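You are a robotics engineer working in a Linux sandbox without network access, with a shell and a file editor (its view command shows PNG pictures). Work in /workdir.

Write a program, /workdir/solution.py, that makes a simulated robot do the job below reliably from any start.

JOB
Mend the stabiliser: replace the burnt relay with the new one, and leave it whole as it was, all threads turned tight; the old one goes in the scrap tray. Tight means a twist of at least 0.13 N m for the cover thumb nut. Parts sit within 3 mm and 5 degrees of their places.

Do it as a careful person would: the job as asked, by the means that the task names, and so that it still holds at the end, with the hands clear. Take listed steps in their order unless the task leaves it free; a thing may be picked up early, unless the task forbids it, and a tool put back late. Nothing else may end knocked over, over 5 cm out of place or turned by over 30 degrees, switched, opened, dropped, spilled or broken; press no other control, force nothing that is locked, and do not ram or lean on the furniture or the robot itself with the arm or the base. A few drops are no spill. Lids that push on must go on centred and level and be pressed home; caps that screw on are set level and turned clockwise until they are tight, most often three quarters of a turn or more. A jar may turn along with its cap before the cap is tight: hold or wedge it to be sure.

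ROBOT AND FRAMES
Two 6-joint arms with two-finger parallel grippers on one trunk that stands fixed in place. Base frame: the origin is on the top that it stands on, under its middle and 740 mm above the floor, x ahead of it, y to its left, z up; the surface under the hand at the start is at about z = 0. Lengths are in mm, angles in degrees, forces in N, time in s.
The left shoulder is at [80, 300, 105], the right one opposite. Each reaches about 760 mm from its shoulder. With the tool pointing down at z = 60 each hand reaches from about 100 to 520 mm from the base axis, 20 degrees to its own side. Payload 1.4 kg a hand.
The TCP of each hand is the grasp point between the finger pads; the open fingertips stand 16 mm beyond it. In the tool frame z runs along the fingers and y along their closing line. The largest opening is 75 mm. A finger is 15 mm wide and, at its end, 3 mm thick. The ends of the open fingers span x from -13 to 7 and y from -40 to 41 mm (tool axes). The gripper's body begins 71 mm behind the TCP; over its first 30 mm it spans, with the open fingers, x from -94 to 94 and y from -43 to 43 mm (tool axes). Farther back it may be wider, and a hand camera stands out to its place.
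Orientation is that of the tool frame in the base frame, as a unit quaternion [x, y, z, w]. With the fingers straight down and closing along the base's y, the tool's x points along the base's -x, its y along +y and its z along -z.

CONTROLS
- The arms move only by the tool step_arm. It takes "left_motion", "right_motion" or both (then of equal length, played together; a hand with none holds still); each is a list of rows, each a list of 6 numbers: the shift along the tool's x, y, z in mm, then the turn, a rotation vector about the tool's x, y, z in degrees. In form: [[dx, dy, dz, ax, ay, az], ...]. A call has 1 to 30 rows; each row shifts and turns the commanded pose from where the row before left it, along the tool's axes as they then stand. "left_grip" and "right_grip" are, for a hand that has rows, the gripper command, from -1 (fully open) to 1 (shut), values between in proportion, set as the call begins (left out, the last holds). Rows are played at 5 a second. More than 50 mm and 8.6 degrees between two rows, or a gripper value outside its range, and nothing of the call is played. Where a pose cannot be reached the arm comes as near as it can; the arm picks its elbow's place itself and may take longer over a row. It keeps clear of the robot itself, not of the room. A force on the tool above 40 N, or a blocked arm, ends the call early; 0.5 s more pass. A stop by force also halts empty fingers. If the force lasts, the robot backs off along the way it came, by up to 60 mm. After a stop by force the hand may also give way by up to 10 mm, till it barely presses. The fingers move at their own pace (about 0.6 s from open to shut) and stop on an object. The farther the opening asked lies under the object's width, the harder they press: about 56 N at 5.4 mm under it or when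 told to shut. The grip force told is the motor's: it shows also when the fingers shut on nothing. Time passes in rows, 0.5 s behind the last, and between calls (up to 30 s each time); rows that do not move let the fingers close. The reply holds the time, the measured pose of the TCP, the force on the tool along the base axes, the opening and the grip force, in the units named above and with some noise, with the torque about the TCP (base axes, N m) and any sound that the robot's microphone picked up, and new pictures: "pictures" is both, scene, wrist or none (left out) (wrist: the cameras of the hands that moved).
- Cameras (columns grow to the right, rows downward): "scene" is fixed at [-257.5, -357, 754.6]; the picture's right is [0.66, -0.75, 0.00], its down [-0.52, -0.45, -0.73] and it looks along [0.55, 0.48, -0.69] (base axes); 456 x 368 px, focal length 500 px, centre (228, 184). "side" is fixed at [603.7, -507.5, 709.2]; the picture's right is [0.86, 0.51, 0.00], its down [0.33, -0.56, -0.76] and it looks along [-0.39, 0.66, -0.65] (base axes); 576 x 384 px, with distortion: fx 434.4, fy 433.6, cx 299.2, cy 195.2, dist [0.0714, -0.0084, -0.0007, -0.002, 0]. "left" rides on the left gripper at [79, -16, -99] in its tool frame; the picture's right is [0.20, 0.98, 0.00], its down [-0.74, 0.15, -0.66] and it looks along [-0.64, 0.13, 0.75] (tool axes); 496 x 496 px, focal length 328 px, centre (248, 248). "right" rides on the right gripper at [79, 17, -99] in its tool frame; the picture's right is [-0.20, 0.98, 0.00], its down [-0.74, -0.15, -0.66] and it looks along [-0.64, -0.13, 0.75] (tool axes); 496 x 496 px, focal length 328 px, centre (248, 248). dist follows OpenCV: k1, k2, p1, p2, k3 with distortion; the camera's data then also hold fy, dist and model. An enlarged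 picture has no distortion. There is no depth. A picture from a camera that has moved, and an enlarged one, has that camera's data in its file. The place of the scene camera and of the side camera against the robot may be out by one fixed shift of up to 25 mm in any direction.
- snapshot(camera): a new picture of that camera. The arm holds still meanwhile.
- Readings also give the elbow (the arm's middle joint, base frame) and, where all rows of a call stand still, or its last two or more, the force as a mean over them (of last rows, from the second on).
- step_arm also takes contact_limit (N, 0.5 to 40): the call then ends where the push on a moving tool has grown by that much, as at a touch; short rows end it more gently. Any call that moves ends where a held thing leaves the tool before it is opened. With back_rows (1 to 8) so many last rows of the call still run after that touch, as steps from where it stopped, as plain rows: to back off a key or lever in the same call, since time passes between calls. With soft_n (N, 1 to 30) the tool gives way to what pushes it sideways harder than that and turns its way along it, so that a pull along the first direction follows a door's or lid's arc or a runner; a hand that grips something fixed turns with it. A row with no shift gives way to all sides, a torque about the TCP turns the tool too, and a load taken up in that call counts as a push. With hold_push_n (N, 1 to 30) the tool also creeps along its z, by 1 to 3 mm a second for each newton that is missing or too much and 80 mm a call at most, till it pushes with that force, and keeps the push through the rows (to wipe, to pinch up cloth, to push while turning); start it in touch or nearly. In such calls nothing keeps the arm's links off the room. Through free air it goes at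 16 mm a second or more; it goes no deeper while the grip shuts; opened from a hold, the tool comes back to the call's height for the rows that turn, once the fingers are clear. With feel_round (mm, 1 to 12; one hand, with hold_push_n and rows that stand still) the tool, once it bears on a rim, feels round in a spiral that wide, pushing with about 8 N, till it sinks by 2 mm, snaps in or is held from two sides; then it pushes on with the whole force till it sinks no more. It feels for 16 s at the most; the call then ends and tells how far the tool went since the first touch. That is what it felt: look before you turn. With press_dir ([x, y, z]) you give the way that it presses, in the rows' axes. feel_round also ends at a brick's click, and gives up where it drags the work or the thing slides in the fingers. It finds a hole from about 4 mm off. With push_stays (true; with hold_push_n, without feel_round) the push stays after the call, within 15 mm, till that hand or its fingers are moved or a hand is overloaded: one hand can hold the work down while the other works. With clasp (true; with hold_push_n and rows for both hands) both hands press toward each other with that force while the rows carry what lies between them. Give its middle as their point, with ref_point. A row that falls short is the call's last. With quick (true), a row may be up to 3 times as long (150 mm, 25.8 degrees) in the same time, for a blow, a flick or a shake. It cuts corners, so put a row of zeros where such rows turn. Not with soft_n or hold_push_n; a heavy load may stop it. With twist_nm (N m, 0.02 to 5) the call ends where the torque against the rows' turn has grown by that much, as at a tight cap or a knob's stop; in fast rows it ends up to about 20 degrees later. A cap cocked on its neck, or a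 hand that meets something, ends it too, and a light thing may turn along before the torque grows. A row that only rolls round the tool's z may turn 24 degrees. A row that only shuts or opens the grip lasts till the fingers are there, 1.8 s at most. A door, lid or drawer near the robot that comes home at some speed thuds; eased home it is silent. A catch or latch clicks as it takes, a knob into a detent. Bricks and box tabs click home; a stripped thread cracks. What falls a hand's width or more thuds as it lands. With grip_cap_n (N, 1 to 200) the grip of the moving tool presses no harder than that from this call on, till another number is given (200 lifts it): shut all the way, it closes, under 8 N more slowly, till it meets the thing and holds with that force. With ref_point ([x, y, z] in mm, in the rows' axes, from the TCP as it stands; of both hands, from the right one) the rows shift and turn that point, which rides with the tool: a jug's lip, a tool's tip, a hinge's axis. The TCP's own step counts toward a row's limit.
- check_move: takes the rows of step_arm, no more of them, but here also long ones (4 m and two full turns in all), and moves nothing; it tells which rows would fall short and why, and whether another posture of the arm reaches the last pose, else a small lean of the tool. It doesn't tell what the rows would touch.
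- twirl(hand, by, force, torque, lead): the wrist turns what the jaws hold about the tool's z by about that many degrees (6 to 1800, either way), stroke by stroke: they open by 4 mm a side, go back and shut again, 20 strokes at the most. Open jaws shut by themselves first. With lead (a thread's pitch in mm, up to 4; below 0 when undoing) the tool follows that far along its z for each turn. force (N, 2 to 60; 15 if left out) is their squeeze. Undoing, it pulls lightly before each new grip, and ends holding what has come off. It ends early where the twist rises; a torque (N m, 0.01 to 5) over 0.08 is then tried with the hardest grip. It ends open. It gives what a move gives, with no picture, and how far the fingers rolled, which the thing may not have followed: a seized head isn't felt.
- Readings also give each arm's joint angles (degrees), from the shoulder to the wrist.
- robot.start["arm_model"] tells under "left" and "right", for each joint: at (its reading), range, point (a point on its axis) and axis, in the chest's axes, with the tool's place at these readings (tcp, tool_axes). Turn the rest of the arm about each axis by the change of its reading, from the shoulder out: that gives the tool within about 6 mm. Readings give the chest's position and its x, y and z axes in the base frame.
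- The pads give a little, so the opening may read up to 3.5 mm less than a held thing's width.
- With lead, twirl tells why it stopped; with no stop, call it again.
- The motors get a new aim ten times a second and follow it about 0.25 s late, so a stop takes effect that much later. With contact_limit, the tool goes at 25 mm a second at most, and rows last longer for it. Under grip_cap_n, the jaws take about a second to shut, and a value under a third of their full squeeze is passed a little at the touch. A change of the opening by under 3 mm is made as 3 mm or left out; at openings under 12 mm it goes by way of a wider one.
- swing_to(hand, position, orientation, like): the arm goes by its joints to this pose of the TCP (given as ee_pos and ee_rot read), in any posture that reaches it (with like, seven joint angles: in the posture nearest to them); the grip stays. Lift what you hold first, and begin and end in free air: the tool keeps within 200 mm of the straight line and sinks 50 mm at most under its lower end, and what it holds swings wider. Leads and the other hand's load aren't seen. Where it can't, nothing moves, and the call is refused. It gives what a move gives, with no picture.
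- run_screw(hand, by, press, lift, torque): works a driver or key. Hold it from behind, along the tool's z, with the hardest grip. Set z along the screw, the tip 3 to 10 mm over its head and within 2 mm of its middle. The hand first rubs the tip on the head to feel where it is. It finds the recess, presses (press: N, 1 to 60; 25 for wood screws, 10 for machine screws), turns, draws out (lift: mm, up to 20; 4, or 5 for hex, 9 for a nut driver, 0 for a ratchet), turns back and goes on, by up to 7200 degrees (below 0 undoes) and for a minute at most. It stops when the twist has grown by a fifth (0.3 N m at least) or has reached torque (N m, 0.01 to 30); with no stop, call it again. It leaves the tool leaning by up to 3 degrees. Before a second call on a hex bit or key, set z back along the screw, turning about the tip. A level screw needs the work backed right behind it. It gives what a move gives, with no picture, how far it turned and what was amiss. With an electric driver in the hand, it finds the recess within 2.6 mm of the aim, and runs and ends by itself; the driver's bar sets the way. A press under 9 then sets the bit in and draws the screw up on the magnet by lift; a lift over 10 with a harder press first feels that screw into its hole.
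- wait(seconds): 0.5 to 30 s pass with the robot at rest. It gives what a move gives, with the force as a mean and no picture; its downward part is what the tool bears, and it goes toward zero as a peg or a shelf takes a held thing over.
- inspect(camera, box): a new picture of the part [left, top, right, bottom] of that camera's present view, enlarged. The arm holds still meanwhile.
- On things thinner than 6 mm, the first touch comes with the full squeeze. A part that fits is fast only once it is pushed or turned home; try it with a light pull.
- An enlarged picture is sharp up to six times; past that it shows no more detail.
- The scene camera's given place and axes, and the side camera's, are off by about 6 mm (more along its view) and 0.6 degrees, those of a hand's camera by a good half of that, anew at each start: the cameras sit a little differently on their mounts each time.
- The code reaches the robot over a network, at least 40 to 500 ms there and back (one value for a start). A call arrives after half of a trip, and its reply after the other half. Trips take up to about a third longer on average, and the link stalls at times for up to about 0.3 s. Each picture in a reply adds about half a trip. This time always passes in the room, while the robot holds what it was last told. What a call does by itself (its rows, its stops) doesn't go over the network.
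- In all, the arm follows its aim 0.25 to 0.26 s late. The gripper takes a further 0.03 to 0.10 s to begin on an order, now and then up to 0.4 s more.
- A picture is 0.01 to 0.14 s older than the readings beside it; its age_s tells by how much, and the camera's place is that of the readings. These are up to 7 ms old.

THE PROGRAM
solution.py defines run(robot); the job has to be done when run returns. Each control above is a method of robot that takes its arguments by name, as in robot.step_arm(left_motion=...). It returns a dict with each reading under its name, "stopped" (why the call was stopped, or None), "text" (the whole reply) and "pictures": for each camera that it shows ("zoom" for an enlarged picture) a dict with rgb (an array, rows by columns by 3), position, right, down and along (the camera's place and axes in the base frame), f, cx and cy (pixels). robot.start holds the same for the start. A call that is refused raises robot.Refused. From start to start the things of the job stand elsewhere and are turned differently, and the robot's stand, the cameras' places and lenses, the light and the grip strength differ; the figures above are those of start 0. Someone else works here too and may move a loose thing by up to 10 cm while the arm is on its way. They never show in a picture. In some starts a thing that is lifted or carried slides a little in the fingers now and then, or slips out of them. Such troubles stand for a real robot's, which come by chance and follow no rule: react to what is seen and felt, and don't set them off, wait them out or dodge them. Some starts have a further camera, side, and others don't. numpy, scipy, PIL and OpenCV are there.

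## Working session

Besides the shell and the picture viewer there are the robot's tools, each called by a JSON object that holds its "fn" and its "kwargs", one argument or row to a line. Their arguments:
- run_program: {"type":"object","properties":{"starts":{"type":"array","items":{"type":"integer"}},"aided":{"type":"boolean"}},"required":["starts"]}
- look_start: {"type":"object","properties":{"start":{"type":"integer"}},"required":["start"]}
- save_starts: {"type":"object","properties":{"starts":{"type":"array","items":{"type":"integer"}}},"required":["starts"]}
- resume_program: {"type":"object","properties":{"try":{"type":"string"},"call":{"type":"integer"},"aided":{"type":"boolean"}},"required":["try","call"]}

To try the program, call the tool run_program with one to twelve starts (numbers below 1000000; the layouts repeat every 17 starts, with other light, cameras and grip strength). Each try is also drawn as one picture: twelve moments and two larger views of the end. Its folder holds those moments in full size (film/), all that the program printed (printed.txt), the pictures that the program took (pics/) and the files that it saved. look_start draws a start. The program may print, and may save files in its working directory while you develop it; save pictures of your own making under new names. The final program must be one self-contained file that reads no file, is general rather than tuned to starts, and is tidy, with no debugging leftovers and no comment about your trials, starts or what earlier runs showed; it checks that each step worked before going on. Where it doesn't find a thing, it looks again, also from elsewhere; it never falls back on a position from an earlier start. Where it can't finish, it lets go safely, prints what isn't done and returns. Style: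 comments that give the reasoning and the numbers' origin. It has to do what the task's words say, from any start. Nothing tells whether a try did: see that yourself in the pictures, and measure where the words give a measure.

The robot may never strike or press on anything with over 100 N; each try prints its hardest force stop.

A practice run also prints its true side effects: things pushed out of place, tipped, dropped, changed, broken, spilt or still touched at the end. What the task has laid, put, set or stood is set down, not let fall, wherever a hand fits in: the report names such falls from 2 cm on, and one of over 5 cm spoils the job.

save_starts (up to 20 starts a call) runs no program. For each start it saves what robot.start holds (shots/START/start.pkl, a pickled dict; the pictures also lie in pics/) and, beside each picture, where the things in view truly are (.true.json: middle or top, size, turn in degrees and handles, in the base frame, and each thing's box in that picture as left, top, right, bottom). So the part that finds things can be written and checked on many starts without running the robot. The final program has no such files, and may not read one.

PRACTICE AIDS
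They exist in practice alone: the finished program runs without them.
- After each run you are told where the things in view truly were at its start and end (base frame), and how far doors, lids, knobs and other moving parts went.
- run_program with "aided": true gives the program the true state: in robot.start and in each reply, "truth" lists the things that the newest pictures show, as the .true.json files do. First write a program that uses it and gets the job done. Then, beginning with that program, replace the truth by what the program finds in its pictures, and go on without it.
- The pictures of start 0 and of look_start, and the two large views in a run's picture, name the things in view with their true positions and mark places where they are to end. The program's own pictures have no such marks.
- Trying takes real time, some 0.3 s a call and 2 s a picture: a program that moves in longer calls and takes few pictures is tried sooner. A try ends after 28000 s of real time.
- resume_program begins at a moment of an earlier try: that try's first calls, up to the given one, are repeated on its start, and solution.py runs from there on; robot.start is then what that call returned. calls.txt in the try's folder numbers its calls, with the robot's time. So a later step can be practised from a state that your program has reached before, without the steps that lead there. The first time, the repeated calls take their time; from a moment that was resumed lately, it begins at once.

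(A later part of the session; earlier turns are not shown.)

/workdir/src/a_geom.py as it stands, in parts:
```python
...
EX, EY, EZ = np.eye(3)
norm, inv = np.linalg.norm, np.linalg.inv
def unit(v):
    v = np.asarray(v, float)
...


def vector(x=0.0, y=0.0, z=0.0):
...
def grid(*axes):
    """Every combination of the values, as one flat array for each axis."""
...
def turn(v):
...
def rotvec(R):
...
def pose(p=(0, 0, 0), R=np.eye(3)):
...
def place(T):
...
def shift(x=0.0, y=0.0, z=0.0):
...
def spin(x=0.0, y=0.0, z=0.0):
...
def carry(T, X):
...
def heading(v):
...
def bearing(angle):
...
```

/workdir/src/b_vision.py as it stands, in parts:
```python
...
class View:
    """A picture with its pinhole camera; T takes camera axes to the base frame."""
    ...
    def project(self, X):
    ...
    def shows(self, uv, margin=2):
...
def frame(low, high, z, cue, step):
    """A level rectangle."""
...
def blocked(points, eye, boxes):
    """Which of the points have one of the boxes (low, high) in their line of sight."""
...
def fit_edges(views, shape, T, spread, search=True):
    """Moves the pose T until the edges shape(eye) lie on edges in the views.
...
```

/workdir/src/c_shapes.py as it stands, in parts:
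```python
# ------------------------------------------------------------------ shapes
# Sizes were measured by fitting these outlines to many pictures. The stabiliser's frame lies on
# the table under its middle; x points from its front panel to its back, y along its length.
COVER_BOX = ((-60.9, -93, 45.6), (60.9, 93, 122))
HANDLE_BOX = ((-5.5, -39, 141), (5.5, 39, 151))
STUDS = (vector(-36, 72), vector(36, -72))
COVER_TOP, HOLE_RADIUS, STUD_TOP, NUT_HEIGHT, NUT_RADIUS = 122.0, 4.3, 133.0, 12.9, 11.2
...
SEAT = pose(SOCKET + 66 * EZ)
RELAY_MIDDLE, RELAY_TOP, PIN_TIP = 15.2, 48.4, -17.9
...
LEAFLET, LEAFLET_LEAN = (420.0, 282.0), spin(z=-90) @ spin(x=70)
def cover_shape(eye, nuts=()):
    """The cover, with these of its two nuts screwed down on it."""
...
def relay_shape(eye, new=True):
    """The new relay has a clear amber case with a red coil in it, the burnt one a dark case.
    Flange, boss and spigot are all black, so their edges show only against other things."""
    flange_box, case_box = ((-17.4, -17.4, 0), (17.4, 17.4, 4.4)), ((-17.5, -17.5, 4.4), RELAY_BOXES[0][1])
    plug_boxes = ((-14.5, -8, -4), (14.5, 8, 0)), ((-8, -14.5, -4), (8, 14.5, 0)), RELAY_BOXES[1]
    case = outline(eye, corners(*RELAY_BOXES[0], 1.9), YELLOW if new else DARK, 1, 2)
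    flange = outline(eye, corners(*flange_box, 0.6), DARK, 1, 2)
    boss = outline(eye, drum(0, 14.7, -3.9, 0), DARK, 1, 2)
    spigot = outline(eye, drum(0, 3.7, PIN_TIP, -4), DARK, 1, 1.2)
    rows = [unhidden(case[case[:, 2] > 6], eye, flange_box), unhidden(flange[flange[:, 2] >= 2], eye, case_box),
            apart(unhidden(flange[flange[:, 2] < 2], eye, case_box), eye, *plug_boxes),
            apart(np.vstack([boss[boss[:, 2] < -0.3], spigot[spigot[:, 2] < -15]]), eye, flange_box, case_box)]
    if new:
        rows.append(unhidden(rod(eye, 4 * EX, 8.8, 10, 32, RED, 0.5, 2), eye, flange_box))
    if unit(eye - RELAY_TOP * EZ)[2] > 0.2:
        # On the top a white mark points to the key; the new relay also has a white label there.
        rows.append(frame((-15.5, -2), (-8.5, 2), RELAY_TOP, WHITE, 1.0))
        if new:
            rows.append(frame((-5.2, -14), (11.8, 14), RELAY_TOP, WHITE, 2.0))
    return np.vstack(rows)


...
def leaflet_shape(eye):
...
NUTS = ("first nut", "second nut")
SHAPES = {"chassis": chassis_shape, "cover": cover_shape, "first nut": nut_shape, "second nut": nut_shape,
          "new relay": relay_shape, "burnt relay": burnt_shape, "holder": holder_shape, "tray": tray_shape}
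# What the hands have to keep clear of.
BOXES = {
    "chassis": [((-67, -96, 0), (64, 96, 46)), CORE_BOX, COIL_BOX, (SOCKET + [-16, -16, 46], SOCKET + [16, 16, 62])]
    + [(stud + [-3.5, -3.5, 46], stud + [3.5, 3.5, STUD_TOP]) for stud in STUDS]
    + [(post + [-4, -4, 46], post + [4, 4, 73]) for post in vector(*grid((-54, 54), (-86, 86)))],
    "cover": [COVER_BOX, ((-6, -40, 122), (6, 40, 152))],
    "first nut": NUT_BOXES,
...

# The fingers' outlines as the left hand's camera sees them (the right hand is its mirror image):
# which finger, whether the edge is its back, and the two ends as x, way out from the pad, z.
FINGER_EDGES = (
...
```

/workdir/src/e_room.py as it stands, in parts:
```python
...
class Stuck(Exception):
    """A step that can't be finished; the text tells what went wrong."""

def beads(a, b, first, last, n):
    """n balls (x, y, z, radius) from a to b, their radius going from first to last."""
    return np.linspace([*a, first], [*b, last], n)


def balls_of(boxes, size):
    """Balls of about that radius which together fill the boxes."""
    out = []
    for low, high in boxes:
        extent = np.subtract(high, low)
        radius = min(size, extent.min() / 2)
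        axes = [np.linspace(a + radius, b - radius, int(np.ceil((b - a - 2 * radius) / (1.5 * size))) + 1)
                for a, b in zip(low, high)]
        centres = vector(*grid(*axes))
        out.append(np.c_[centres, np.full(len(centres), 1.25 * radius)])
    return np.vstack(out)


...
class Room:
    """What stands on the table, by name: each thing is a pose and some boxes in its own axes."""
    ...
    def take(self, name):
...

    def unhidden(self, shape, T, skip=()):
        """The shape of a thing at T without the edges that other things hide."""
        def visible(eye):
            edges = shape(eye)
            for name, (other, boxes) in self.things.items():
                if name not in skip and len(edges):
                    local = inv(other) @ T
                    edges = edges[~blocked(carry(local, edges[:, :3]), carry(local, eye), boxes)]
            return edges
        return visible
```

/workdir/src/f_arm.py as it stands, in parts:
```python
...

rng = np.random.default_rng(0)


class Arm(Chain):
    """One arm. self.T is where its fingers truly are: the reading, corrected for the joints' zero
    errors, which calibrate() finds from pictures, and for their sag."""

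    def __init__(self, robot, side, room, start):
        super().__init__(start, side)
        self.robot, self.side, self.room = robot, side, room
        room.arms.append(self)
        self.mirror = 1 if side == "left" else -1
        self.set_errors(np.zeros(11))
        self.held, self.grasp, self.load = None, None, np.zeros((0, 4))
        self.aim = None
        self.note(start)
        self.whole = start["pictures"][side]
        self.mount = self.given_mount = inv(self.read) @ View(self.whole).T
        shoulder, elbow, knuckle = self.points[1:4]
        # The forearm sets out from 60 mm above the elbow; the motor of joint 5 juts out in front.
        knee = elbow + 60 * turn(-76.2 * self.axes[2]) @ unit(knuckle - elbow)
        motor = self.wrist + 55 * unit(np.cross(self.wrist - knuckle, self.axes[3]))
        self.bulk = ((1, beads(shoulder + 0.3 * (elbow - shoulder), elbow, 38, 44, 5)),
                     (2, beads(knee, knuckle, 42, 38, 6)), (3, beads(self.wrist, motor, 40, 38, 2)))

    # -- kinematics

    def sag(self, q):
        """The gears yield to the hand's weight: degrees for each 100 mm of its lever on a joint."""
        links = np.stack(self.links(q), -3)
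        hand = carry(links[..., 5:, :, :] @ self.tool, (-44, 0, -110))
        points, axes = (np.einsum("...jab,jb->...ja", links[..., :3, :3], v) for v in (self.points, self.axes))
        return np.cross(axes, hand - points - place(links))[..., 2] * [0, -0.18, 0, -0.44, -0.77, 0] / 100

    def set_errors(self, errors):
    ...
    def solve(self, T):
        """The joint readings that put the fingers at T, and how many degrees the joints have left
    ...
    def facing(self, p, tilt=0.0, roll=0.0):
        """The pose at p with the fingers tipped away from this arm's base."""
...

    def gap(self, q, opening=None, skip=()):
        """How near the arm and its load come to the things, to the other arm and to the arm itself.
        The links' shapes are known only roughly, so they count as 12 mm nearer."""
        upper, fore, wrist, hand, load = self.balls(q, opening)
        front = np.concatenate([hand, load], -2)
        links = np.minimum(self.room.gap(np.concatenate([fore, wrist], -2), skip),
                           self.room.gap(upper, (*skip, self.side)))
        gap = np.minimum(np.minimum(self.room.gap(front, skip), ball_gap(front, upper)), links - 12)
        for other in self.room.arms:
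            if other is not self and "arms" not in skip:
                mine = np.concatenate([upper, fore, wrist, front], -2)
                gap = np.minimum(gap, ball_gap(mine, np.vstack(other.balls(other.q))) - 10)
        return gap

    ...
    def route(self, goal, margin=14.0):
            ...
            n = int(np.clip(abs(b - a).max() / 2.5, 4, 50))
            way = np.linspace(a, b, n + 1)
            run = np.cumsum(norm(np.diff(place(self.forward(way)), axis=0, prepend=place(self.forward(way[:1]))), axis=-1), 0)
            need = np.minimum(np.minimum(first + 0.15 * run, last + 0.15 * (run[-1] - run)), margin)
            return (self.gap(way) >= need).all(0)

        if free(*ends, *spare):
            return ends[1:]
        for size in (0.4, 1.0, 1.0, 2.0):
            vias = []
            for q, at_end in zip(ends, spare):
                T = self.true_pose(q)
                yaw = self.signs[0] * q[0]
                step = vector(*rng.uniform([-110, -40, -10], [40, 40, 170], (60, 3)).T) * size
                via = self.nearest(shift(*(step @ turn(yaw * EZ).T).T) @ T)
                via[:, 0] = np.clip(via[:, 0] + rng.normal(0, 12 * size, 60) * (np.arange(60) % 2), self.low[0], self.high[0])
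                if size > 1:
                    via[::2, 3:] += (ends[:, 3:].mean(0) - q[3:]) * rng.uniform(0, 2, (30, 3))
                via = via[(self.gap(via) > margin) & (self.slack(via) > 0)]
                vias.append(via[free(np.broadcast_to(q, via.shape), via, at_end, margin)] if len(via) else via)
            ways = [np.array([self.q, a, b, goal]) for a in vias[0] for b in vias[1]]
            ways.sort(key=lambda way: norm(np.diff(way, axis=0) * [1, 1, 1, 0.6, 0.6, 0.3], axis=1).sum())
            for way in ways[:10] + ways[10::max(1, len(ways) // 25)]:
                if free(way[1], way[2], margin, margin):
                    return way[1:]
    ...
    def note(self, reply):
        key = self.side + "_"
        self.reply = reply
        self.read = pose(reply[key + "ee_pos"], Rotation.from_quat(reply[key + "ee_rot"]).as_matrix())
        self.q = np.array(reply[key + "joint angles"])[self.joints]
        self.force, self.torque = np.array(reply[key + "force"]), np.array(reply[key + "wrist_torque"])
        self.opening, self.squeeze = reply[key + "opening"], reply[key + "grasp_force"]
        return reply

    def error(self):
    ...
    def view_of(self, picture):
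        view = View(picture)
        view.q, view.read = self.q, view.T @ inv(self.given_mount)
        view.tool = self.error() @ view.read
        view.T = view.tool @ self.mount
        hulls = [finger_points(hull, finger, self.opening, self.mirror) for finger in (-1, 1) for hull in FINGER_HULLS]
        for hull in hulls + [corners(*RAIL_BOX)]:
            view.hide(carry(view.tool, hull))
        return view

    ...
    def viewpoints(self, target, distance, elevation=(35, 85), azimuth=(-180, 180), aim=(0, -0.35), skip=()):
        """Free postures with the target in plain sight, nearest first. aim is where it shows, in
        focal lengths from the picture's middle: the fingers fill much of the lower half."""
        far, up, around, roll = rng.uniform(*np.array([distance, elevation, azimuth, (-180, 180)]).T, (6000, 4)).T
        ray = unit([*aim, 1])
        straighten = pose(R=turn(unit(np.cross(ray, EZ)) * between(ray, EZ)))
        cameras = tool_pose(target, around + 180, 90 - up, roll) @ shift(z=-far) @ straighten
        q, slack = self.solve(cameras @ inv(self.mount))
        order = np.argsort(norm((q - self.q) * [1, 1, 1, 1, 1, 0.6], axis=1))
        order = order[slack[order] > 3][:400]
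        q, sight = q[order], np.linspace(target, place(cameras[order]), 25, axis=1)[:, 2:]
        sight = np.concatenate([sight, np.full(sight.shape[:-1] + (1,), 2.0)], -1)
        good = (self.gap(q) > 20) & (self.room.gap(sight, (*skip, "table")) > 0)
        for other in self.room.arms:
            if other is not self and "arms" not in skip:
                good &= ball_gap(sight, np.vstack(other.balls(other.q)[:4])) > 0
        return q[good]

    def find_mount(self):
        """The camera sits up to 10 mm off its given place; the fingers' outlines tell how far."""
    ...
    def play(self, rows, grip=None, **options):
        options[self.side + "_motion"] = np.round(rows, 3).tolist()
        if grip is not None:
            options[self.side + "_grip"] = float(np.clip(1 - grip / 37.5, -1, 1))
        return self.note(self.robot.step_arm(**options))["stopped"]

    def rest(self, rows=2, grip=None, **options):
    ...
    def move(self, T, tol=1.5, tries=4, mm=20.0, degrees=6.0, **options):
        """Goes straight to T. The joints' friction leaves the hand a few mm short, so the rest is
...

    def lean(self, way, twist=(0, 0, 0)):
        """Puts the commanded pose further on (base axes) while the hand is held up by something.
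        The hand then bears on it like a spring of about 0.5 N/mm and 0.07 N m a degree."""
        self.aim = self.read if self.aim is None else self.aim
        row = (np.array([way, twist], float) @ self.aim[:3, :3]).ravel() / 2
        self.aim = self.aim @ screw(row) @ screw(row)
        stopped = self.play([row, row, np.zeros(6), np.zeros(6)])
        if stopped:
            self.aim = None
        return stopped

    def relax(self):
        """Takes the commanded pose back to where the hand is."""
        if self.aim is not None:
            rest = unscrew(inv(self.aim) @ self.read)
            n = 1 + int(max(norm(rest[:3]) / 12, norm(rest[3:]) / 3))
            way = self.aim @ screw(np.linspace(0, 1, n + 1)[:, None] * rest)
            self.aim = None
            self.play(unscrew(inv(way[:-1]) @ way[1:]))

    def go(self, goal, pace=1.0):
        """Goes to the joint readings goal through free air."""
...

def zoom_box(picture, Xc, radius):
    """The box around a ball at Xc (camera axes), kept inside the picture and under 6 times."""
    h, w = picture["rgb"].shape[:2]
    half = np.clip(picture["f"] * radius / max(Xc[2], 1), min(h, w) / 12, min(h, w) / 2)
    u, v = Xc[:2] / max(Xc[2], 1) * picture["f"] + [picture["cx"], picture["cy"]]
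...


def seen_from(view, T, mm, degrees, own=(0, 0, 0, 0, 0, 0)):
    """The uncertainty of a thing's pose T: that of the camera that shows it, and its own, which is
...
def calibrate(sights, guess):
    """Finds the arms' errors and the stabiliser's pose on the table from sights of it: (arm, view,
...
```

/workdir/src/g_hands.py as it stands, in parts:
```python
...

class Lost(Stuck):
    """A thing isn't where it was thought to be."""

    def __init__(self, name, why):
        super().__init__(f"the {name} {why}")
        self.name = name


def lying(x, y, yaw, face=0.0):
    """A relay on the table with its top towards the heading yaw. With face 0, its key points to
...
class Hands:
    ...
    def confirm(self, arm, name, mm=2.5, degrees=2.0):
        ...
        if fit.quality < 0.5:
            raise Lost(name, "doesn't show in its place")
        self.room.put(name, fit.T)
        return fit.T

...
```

View /workdir/v/a.png

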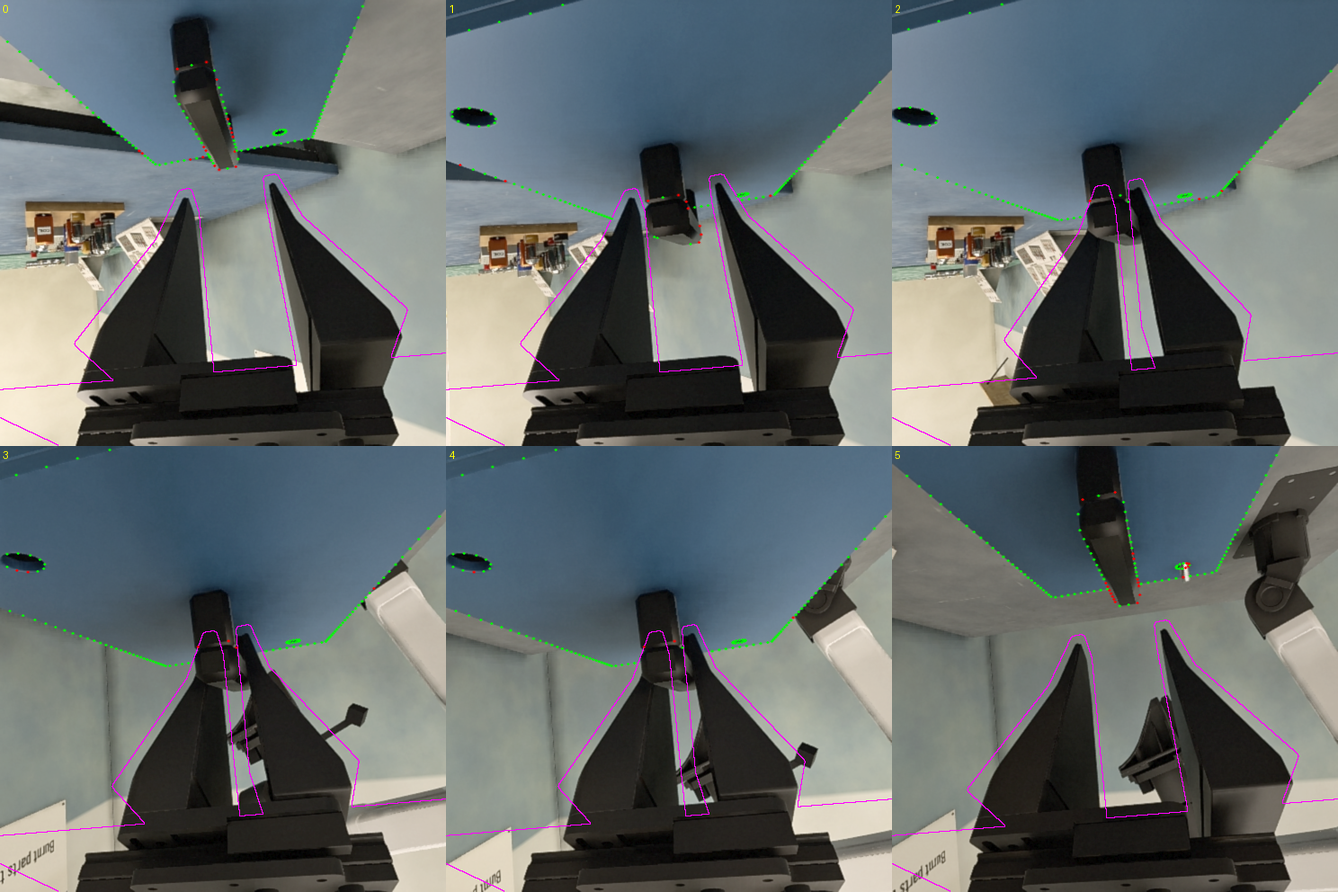

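```bash
cd /workdir && rm -rf .git && python3 - <<'EOF'
s=open('src/c_shapes.py').read()
s=s.replace("HANDLE_BOX = ((-5.5, -39, 141), (5.5, 39, 151))","HANDLE_BOX = ((-6.8, -40.5, 140), (6.8, 40.5, 152))")
s=s.replace('''"cover": [COVER_BOX, ((-6, -40, 122), (6, 40, 152))],''','''"cover": [COVER_BOX, ((-7, -41, 122), (7, 41, 152))],''')
s=s.replace('''
# The fingers' outlines as''','''# Colours against the grey table: the logarithms of red over green, of blue over green and of the
# brightness, as their usual values and how far they scatter.
TINTS = {
    "chassis": ((0.05, -0.2, 0.6), (0.1, 0.12, 0.3)),
    "cover": ((-0.42, 0.27, -0.3), (0.17, 0.15, 0.5)),
    "first nut": ((0.24, -1.0, -0.3), (0.15, 0.35, 0.5)),
    "second nut": ((0.24, -1.0, -0.3), (0.15, 0.35, 0.5)),
    "new relay": ((0.55, -0.55, -1.0), (0.33, 0.25, 0.5)),
    "burnt relay": ((0.2, -0.12, -1.0), (0.13, 0.12, 0.4)),
    "holder": ((0.6, 0.22, 0.25), (0.22, 0.13, 0.5)),
    "tray": ((1.4, -0.18, -0.5), (0.35, 0.15, 0.5)),
}


def middle(name, T):
    return carry(T, np.mean(BOXES[name][0], 0))


def size(name):
    """The radius of a ball around the thing's middle that holds it."""
    points = np.reshape(BOXES[name], (-1, 3))
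    return norm(points - np.mean(BOXES[name][0], 0), axis=1).max()


def stances(name):
    """The poses that a thing may rest in on a level top, with its middle over the origin."""
    if "relay" in name:
        lying = spin(z=np.arange(0, 360, 30)) @ shift(z=17.5) @ spin(x=-90) @ shift(z=-RELAY_MIDDLE)
        return np.concatenate([lying, spin(z=[0, 30, 60]) @ shift(z=RELAY_TOP) @ spin(x=180)])
    alike = {"chassis": 360, "cover": 180, "tray": 180, "holder": 90}.get(name, 1)
    return spin(z=np.arange(-alike // 2, alike // 2, 22.5)) @ shift(z=-BOXES[name][0][0][2])


# The fingers' outlines as''')
open('src/c_shapes.py','w').write(s)

s=open('src/e_room.py').read()
s=s[:s.index("\n\n    def unhidden")]
s=s.replace('''def beads(''','''class Lost(Stuck):
    """A thing isn't where it was thought to be."""

    def __init__(self, name, why):
        super().__init__(f"the {name} {why}")
        self.name = name


def beads(''')
s=s.replace("def balls_of(boxes, size):","def balls_of(boxes, wanted):").replace("min(size, extent","min(wanted, extent").replace("(1.5 * size)","(1.5 * wanted)")
s=s.rstrip()+'''

    def top(self, points):
        """The points, which lie on the table, raised to the top of whatever stands there."""
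        tops = points.copy()
        for name, (T, boxes) in self.things.items():
            if name in BOXES and T[2, 2] > 0.99:
                X = carry(inv(T), points)[..., :2]
                for low, high in boxes:
                    within = ((X > low[:2]) & (X < high[:2])).all(-1)
                    tops[within, 2] = np.maximum(tops[within, 2], T[2, 3] + high[2])
        return tops

    def in_sight(self, points, eye, skip=(), looker=None):
        """Which of the points show from eye past the things and the arms. What the looker's own
        hand hides is marked in its pictures."""
        clear = np.ones(len(points), bool)
        for name, (T, boxes) in self.things.items():
            if name not in skip:
                clear &= ~blocked(carry(inv(T), points), carry(inv(T), eye), boxes)
        for arm in self.arms:
            *links, hand, load = arm.bulk_now()
            balls = np.vstack([*links, load] + [hand] * (arm is not looker))
            along = unit(points - eye) @ (balls[:, :3] - eye).T
            met = ((balls[:, :3] - eye) ** 2).sum(1) - along ** 2 < balls[:, 3] ** 2
            clear &= ~(met & (along > 0) & (along < norm(points - eye, axis=1)[:, None])).any(1)
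        return clear
'''
open('src/e_room.py','w').write(s)

s=open('src/f_arm.py').read()
s=s.replace('''        self.held, self.grasp, self.load = None, None, np.zeros((0, 4))
        self.aim = None
''','''        self.doubt = (8.0, 2.5)
        self.sounds = []
        self.empty()
''')
s=s.replace('''    # -- kinematics
''','''    def empty(self):
        self.held, self.grasp, self.load = None, None, np.zeros((0, 4))

    # -- kinematics
''')
s=s.replace('''    def gap(self, q, opening''','''    def bulk_now(self):
        return self.balls(self.q)

    def gap(self, q, opening''')
s=s.replace("np.vstack(other.balls(other.q))","np.vstack(other.bulk_now())").replace("other.balls(other.q)[:4]","other.bulk_now()")
s=s.replace('''        return self.note(self.robot.step_arm(**options))["stopped"]
''','''        reply = self.robot.step_arm(**options)
        for arm in self.room.arms:
            arm.note(reply)
        self.sounds.append(reply.get("heard") or "")
        if self.held and self.opening < GRIPS[self.held][0] - 5:
            name, T = self.held, self.T @ inv(self.grasp)
            self.empty()
            self.room.put(name, T)
            raise Lost(name, "slipped out of the fingers")
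        return reply["stopped"]
''')
s=s.replace('''        self.reply = reply
''','''        self.reply = reply
''').replace('''reply[key + "grasp_force"]
        return reply
''','''reply[key + "grasp_force"]
''')
a=s.index('    def lean(');b=s.index('    def go(')
s=s[:a]+'''    def lean(self, way, twist=(0, 0, 0)):
        """Puts the commanded pose further on (base axes) while the hand is held up by something.
        The hand then bears on it like a spring of about 0.5 N/mm and 0.07 N m a degree."""
        row = (np.array([way, twist], float) @ self.read[:3, :3]).ravel() / 2
        return self.play([row, row, np.zeros(6), np.zeros(6)])

    def bear(self, force, T):
        """One step towards bearing down with that force. The soft wrist would tip over under it,
        so the step also steers back to the pose T sideways and in its turn."""
        way = (place(T) - place(self.T)) * [0.5, 0.5, 0] - EZ * np.clip(1.4 * (force - self.force[2]), -20, 7)
        return self.lean(way, np.clip(0.8 * rotvec(T @ inv(self.T)), -2, 2))

    def ease(self):
        """Takes a push off. Less than 4 N can't be told from the joints' friction."""
        T = self.T
        for _ in range(6):
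            if self.force[2] > 4:
                self.bear(0, T)

'''+s[b:]
s=s.replace('''        for size in (0.4, 1.0, 1.0, 2.0):''','''        for reach in (0.4, 1.0, 1.0, 2.0, 2.0):''').replace("(60, 3)).T) * size","(60, 3)).T) * reach").replace("12 * size","12 * reach").replace("if size > 1","if reach > 1")
s=s.replace('''rng = np.random.default_rng(0)


class Arm''','''rng = np.random.default_rng(0)
# For each thing: the jaws' reading when they hold it, and their opening beside it.
GRIPS = {"cover": (13.8, 38), "first nut": (19.7, 38), "second nut": (19.7, 38),
         "new relay": (34.3, 50), "burnt relay": (34.3, 50)}


class Arm''')
s=s.replace('''def zoom_box(''','''class Camera:
    """A fixed camera; error is the correction of its given place."""

    def __init__(self, robot, name):
        self.robot, self.name, self.whole = robot, name, robot.start["pictures"][name]
        self.error, self.doubt = np.eye(4), (14.0, 0.6)

    def look(self, at=None, radius=None):
        if at is None:
            view = View(self.robot.snapshot(camera=self.name)["pictures"][self.name])
        else:
            box = zoom_box(self.whole, carry(inv(self.error @ View(self.whole).T), at), radius)
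            view = View(self.robot.inspect(camera=self.name, box=box)["pictures"]["zoom"])
        view.T, view.camera = self.error @ view.T, self
        return view


def zoom_box(''')
s=s.replace("view.q, view.read = self.q, view.T @ inv(self.given_mount)","view.camera, view.q, view.read = self, self.q, view.T @ inv(self.given_mount)")
open('src/f_arm.py','w').write(s)
EOF
cat > src/g_eyes.py <<'EOF'


# ----------------------------------------------------------- finding things

def settled(name, old, new):
    """The resting pose old, slid and turned on its level top as near to the pose new as it gets."""
    before, after = middle(name, old), middle(name, new)
    return shift(*after[:2]) @ spin(z=rotvec(new @ inv(old))[2]) @ shift(*-before[:2]) @ old


def merit(fit):
    """A fit's quality, marked down where it rests on few edges."""
    return fit.quality * min(1.0, (fit.count / 30) ** 0.5)


class Eyes:
    """Keeps track of where everything is. fitted holds the parts that are on the stabiliser, with
    their poses in its frame."""

    def __init__(self, robot):
        self.room, self.fitted = Room(), {}
        self.arms = [Arm(robot, side, self.room, robot.start) for side in ("left", "right")]
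        self.cameras = [Camera(robot, name) for name in ("scene", "side") if name in robot.start["pictures"]]
        for arm in self.arms:
            self.room.put(arm.side, pose(arm.base), [((-38, -38, 0), (45, 38, 135)), ((-36, -100, 0), (36, 100, 3))])
        # The robot's mast leans back from a round foot on the origin.
        self.room.put("foot", np.eye(4), [((-47, -25, 0), (47, 25, 50)), ((-25, -47, 0), (25, 47, 50)),
                                          ((-38, -38, 0), (38, 38, 50)), ((-34, -34, 0), (34, 34, 120))])
        self.room.put("mast", shift(z=90) @ spin(y=-23), [((-24, -24, 0), (24, 24, 600))])

    def other(self, arm):
        return self.arms[arm is self.arms[0]]

    def park(self, arm, yaw=18.0):
        goal = arm.solve(arm.facing(arm.base + 190 * bearing(arm.mirror * yaw) + 230 * EZ, 22))[0]
        if abs(goal - arm.q).max() > 5:
            arm.go(goal)

    def put(self, name, T):
        """Notes a thing's place. The stabiliser takes its parts with it."""
        if name == "cover" and name in self.fitted:
            name, T = "chassis", T @ inv(self.fitted[name])
        self.room.put(name, T)
        if name == "chassis":
            for part, local in self.fitted.items():
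                self.room.put(part, T @ local)

    def outside(self):
        """What shows of the stabiliser."""
        return "cover" if "cover" in self.fitted else "chassis"

    # -- fitting shapes

    def fit(self, view, name, T, own):
        """Fits a thing that is expected at T; own says how far off it may be, in base axes."""
        nuts = [i for i, nut in enumerate(NUTS) if nut in self.fitted and self.fitted[nut][2, 3] < COVER_TOP + 0.5]
        skip = (name, "chassis", *self.fitted) if name == "cover" and name in self.fitted else (name,)

        def shape(eye):
            edges = cover_shape(eye, nuts) if name == "cover" else SHAPES[name](eye)
            return edges[self.room.in_sight(carry(T, edges[:, :3]), place(view.T), skip, view.camera)]

        return fit_edges([view], shape, T, seen_from(view, T, *view.camera.doubt, own))

    def close_up(self, camera, name, T, mm):
        """A picture of the thing. Enlarged to under 0.2 mm a pixel, it would show the knurls and
        bevels that the shapes leave out."""
        return camera.look(middle(name, T), max(50, size(name) + 3 * mm + camera.doubt[0]))

    def confirm(self, camera, name, mm=3.0, degrees=3.0):
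        """Corrects the place of a thing at rest, and returns its pose as this camera sees it."""
        guess, own = self.room[name], [mm, mm, 0.3, 0.3, 0.3, degrees]
        view = self.close_up(camera, name, guess, mm)
        fit = self.fit(view, name, guess, own)
        if "relay" in name:
            # A relay's outline is the same whichever way its key faces; only its marks differ.
            turns = spin(z=[0, 90, 180, 270])
            fits = [fit] + [self.fit(view, name, guess @ quarter, own) for quarter in turns[1:]]
            k = np.argmax([f.quality - 0.06 * (f is not fit) for f in fits])
            guess, fit = guess @ turns[k], fits[k]
        if merit(fit) < 0.5:
            raise Lost(name, "doesn't show in its place")
        self.put(name, settled(name, guess, fit.T))
        return fit.T

    def visit(self, target, distance, elevation=(45, 85), azimuth=(-180, 180), skip=()):
        """Takes the nearer hand that can see the target to where it does, and returns it."""
        for arm in sorted(self.arms, key=lambda arm: (arm.held is not None, norm(target - arm.base))):
            postures = arm.viewpoints(target, distance, elevation, azimuth, skip=(*skip, "arms"))
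            if len(postures):
                self.park(self.other(arm))
                arm.go(postures[0])
                arm.rest(1)
                return arm
        return None

    def study(self, name):
        """Has a close look at a thing; at a lying relay from the side of its top, if a hand gets there."""
        T = self.room[name]
        target, distance = middle(name, T) + 15 * EZ, np.array([130, 220]) + size(name) / 2
        side = heading(T[:3, 2]) + np.array([-40, 40]) if abs(T[2, 2]) < 0.5 else (-180, 180)
        skip = (name, *self.fitted)
        arm = self.visit(target, distance, (40, 68), side, skip) or self.visit(target, distance, skip=skip)
        if arm:
            self.confirm(arm, name, 5, 5)
        return arm

    # -- searching

    def likely_spots(self, view, name):
        """Places where a thing of this colour could rest, the likeliest first."""
        x, y = np.meshgrid(np.arange(-60, 640, 4.0), np.arange(-640, 641, 4.0), indexing="ij")
        tops = self.room.top(vector(x, y).reshape(-1, 3))
        if name == "cover" and name in self.fitted:
            tops[:, 2] = COVER_BOX[0][2]
        points = tops + middle(name, stances(name)[0]) * (1.5 if name in ("cover", "chassis") else 1)
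        uv = view.project(points)
        shown = view.shows(uv)
        shown[shown] = self.room.in_sight(points[shown], place(view.T), looker=view.camera)
        if shown.sum() < 100:
            return np.zeros((0, 3))
        colour = np.log(view.colour(uv.reshape(x.shape + (2,))).reshape(-1, 3) + 12)
        red, green, blue = (colour - np.median(colour[shown], 0)).T
        usual, scatter = TINTS[name]
        off = (vector(red - green, blue - green, (red + green + blue) / 3) - usual) / scatter
        like = ndimage.gaussian_filter((shown * np.exp(-0.5 * (off ** 2).sum(1))).reshape(x.shape), size(name) / 12)
        peak = ((like == ndimage.maximum_filter(like, int(size(name) / 2))) & (like > 0.06)).ravel()
        return tops[peak][np.argsort(-like.ravel()[peak])][:3]

    def identify(self, camera, name, spot):
        """The best fit of a thing in any of its stances around the spot, and that stance."""
        guesses = pose(spot) @ stances(name)
        if name == "new relay" and "holder" in self.room and norm(spot - place(self.room["holder"])) < 50:
            guesses = np.concatenate([guesses, self.room["holder"] @ STAND @ spin(z=[0, 30, 60])])
        mm = 4 + size(name) / 7
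        view = self.close_up(camera, name, guesses[0], mm)
        fits = [(self.fit(view, name, T, [mm, mm, 0.5, 0.5, 0.5, 9]), T) for T in guesses]
        guess = max(fits, key=lambda pair: merit(pair[0]))
        guess = settled(name, guess[1], guess[0].T)
        return self.fit(view, name, guess, [3, 3, 0.5, 0.5, 0.5, 3]), guess

    def lookouts(self, near):
        """The fixed cameras, then the hands: around the place near, and then over the whole table."""
        yield from self.cameras
        if "leaflet" not in self.room:
            for arm in self.arms:
                self.park(arm, -30)
                yield arm
                self.park(arm)
            return
        targets = vector(*grid((100, 330), (-450, -230, 0, 230, 450)))
        sides = [(-180, 180)] * len(targets)
        if near is not None:
            targets = [near * [1, 1, 0]] * 3 + sorted(targets, key=lambda p: norm(p - near))
            sides = [(-180, -60), (60, 180), (-60, 60)] + sides
        for target, side in zip(targets, sides):
            arm = self.visit(self.room.top(target[None])[0] + 20 * EZ, (240, 380), (55, 88), side)
            if arm:
                yield arm

    def find(self, name):
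        """Searches for a thing, from more and more places."""
        parts = [name, "chassis", *self.fitted] if name == self.outside() else [name]
        known = {part: self.room.things[part] for part in parts if part in self.room}
        for camera in self.lookouts(place(known[name][0]) if name in known else None):
            # Where the thing was must not hide it; but the arms still keep clear of that place.
            for part in known:
                self.room.take(part)
            for spot in self.likely_spots(camera.look(), name):
                fit, guess = self.identify(camera, name, spot)
                if merit(fit) > 0.58:
                    T = settled(name, guess, fit.T)
                    if name == "cover" and name in known and T[:3, 0] @ known[name][0][:3, 0] < 0:
                        T = T @ spin(z=180)
                    self.put(name, T)
                    return
            self.room.things.update(known)
        raise Stuck(f"the {name} can't be found")

    def find_leaflet(self, views):
        """Tries every place from which the leaflet would face the robot for light paper inside its
        border and darker things outside. 22 mm to either side allow for the cameras' errors."""
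        x, y, yaw = grid(np.arange(240, 640, 14), np.arange(-420, 421, 14), np.arange(-48, 49, 6))
        poses = shift(x, y) @ spin(z=yaw) @ LEAFLET_LEAN
        border, score = leaflet_shape(None)[::5], np.zeros(len(poses))
        for view in views:
            light = np.log(ndimage.grey_closing(view.rgb.mean(2), 9) + 12)
            sides = []
            for way in (22, -22):
                uv = view.project(carry(poses, border[:, :3] + way * border[:, 6:9]))
                u, v = np.clip(uv, 0, [view.w - 1, view.h - 1]).astype(int).transpose(2, 0, 1)
                sides.append(np.where(view.shows(uv), light[v, u], np.nan))
            front = carry(inv(poses), place(view.T))[:, 2] > 0
            score += front * np.nansum(np.clip((sides[0] - sides[1] - 0.1) / 0.4, -1, 1), 1)
        return poses[score.argmax()], score.max()

    def put_leaflet(self, T, margin):
        width, height = LEAFLET
        board = [((-width / 2 - margin, 0, -30), (width / 2 + margin, height + margin, margin))]
        self.room.put("leaflet", T, board)
        self.room.put("leaflet's back", shift(*2 * (carry(T, height * EY) - place(T))[:2]) @ pose(place(T)) @ spin(z=180) @ pose(R=T), board)

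    # -- getting to know the room

    def calibrate_arms(self):
        """Shows each hand's camera the closed stabiliser from seven very different postures."""
        sights = []
        for arm in self.arms:
            visited, good = [], 0
            while good < 7:
                if len(visited) - good > 3:
                    raise Lost("cover", "doesn't show in its place")
                S = self.room["chassis"]
                postures = arm.viewpoints(place(S) + 110 * EZ, (170, 270) if good else (230, 330), (30, 88),
                                          skip=("chassis", *self.fitted))
                if not len(postures):
                    raise Stuck(f"the {arm.side} hand gets no sight of the stabiliser")
                if visited:
                    novelty = norm((postures[:, None] - visited) * [1, 1, 1, 1, 1, 0.6], axis=2).min(1)
                    postures = postures[np.argsort(-novelty)[len(postures) // 8:]]
                arm.go(postures[0])
                arm.rest(1)
                visited.append(arm.q)
                view, mm = arm.look(), 1 if sights else 15
                fit = self.fit(view, "cover", S, [mm, mm, 0, 0, 0, 1 if sights else 3])
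                if merit(fit) > 0.6:
                    sights.append((arm, view, fit))
                    S, misses = calibrate(sights, S)
                    self.put("chassis", S)
                    arm.doubt, good = (4.0, 1.0), good + 1
            arm.doubt = (1.0, 0.25)
            self.park(arm)
        if np.median(misses) > 1.5:
            raise Lost("cover", "moved while it was being measured")
        return [view for _, view, _ in sights]

    def survey(self):
        for arm in self.arms:
            for height in (150, 120, 180):
                arm.move(arm.facing(arm.base + [200, arm.mirror * 60, height]), tries=1)
                if arm.find_mount():
                    break
            self.park(arm)
        self.fitted = {"cover": np.eye(4), "burnt relay": SEAT,
                       **{nut: pose(stud + COVER_TOP * EZ) for nut, stud in zip(NUTS, STUDS)}}
        self.find("cover")
        views = [camera.look() for camera in self.lookouts(None)]
        leaflet, score = self.find_leaflet(views)
        self.put_leaflet(leaflet, 35)
        self.calibrate_arms()
        S = self.room["chassis"]
        for camera in self.cameras:
            fit = self.fit(self.close_up(camera, "cover", S, 5), "cover", S, np.zeros(6))
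            if merit(fit) > 0.6:
                camera.error, camera.doubt = S @ inv(fit.T) @ camera.error, (2.0, 0.2)
EOF
```

```text
(no output)
```

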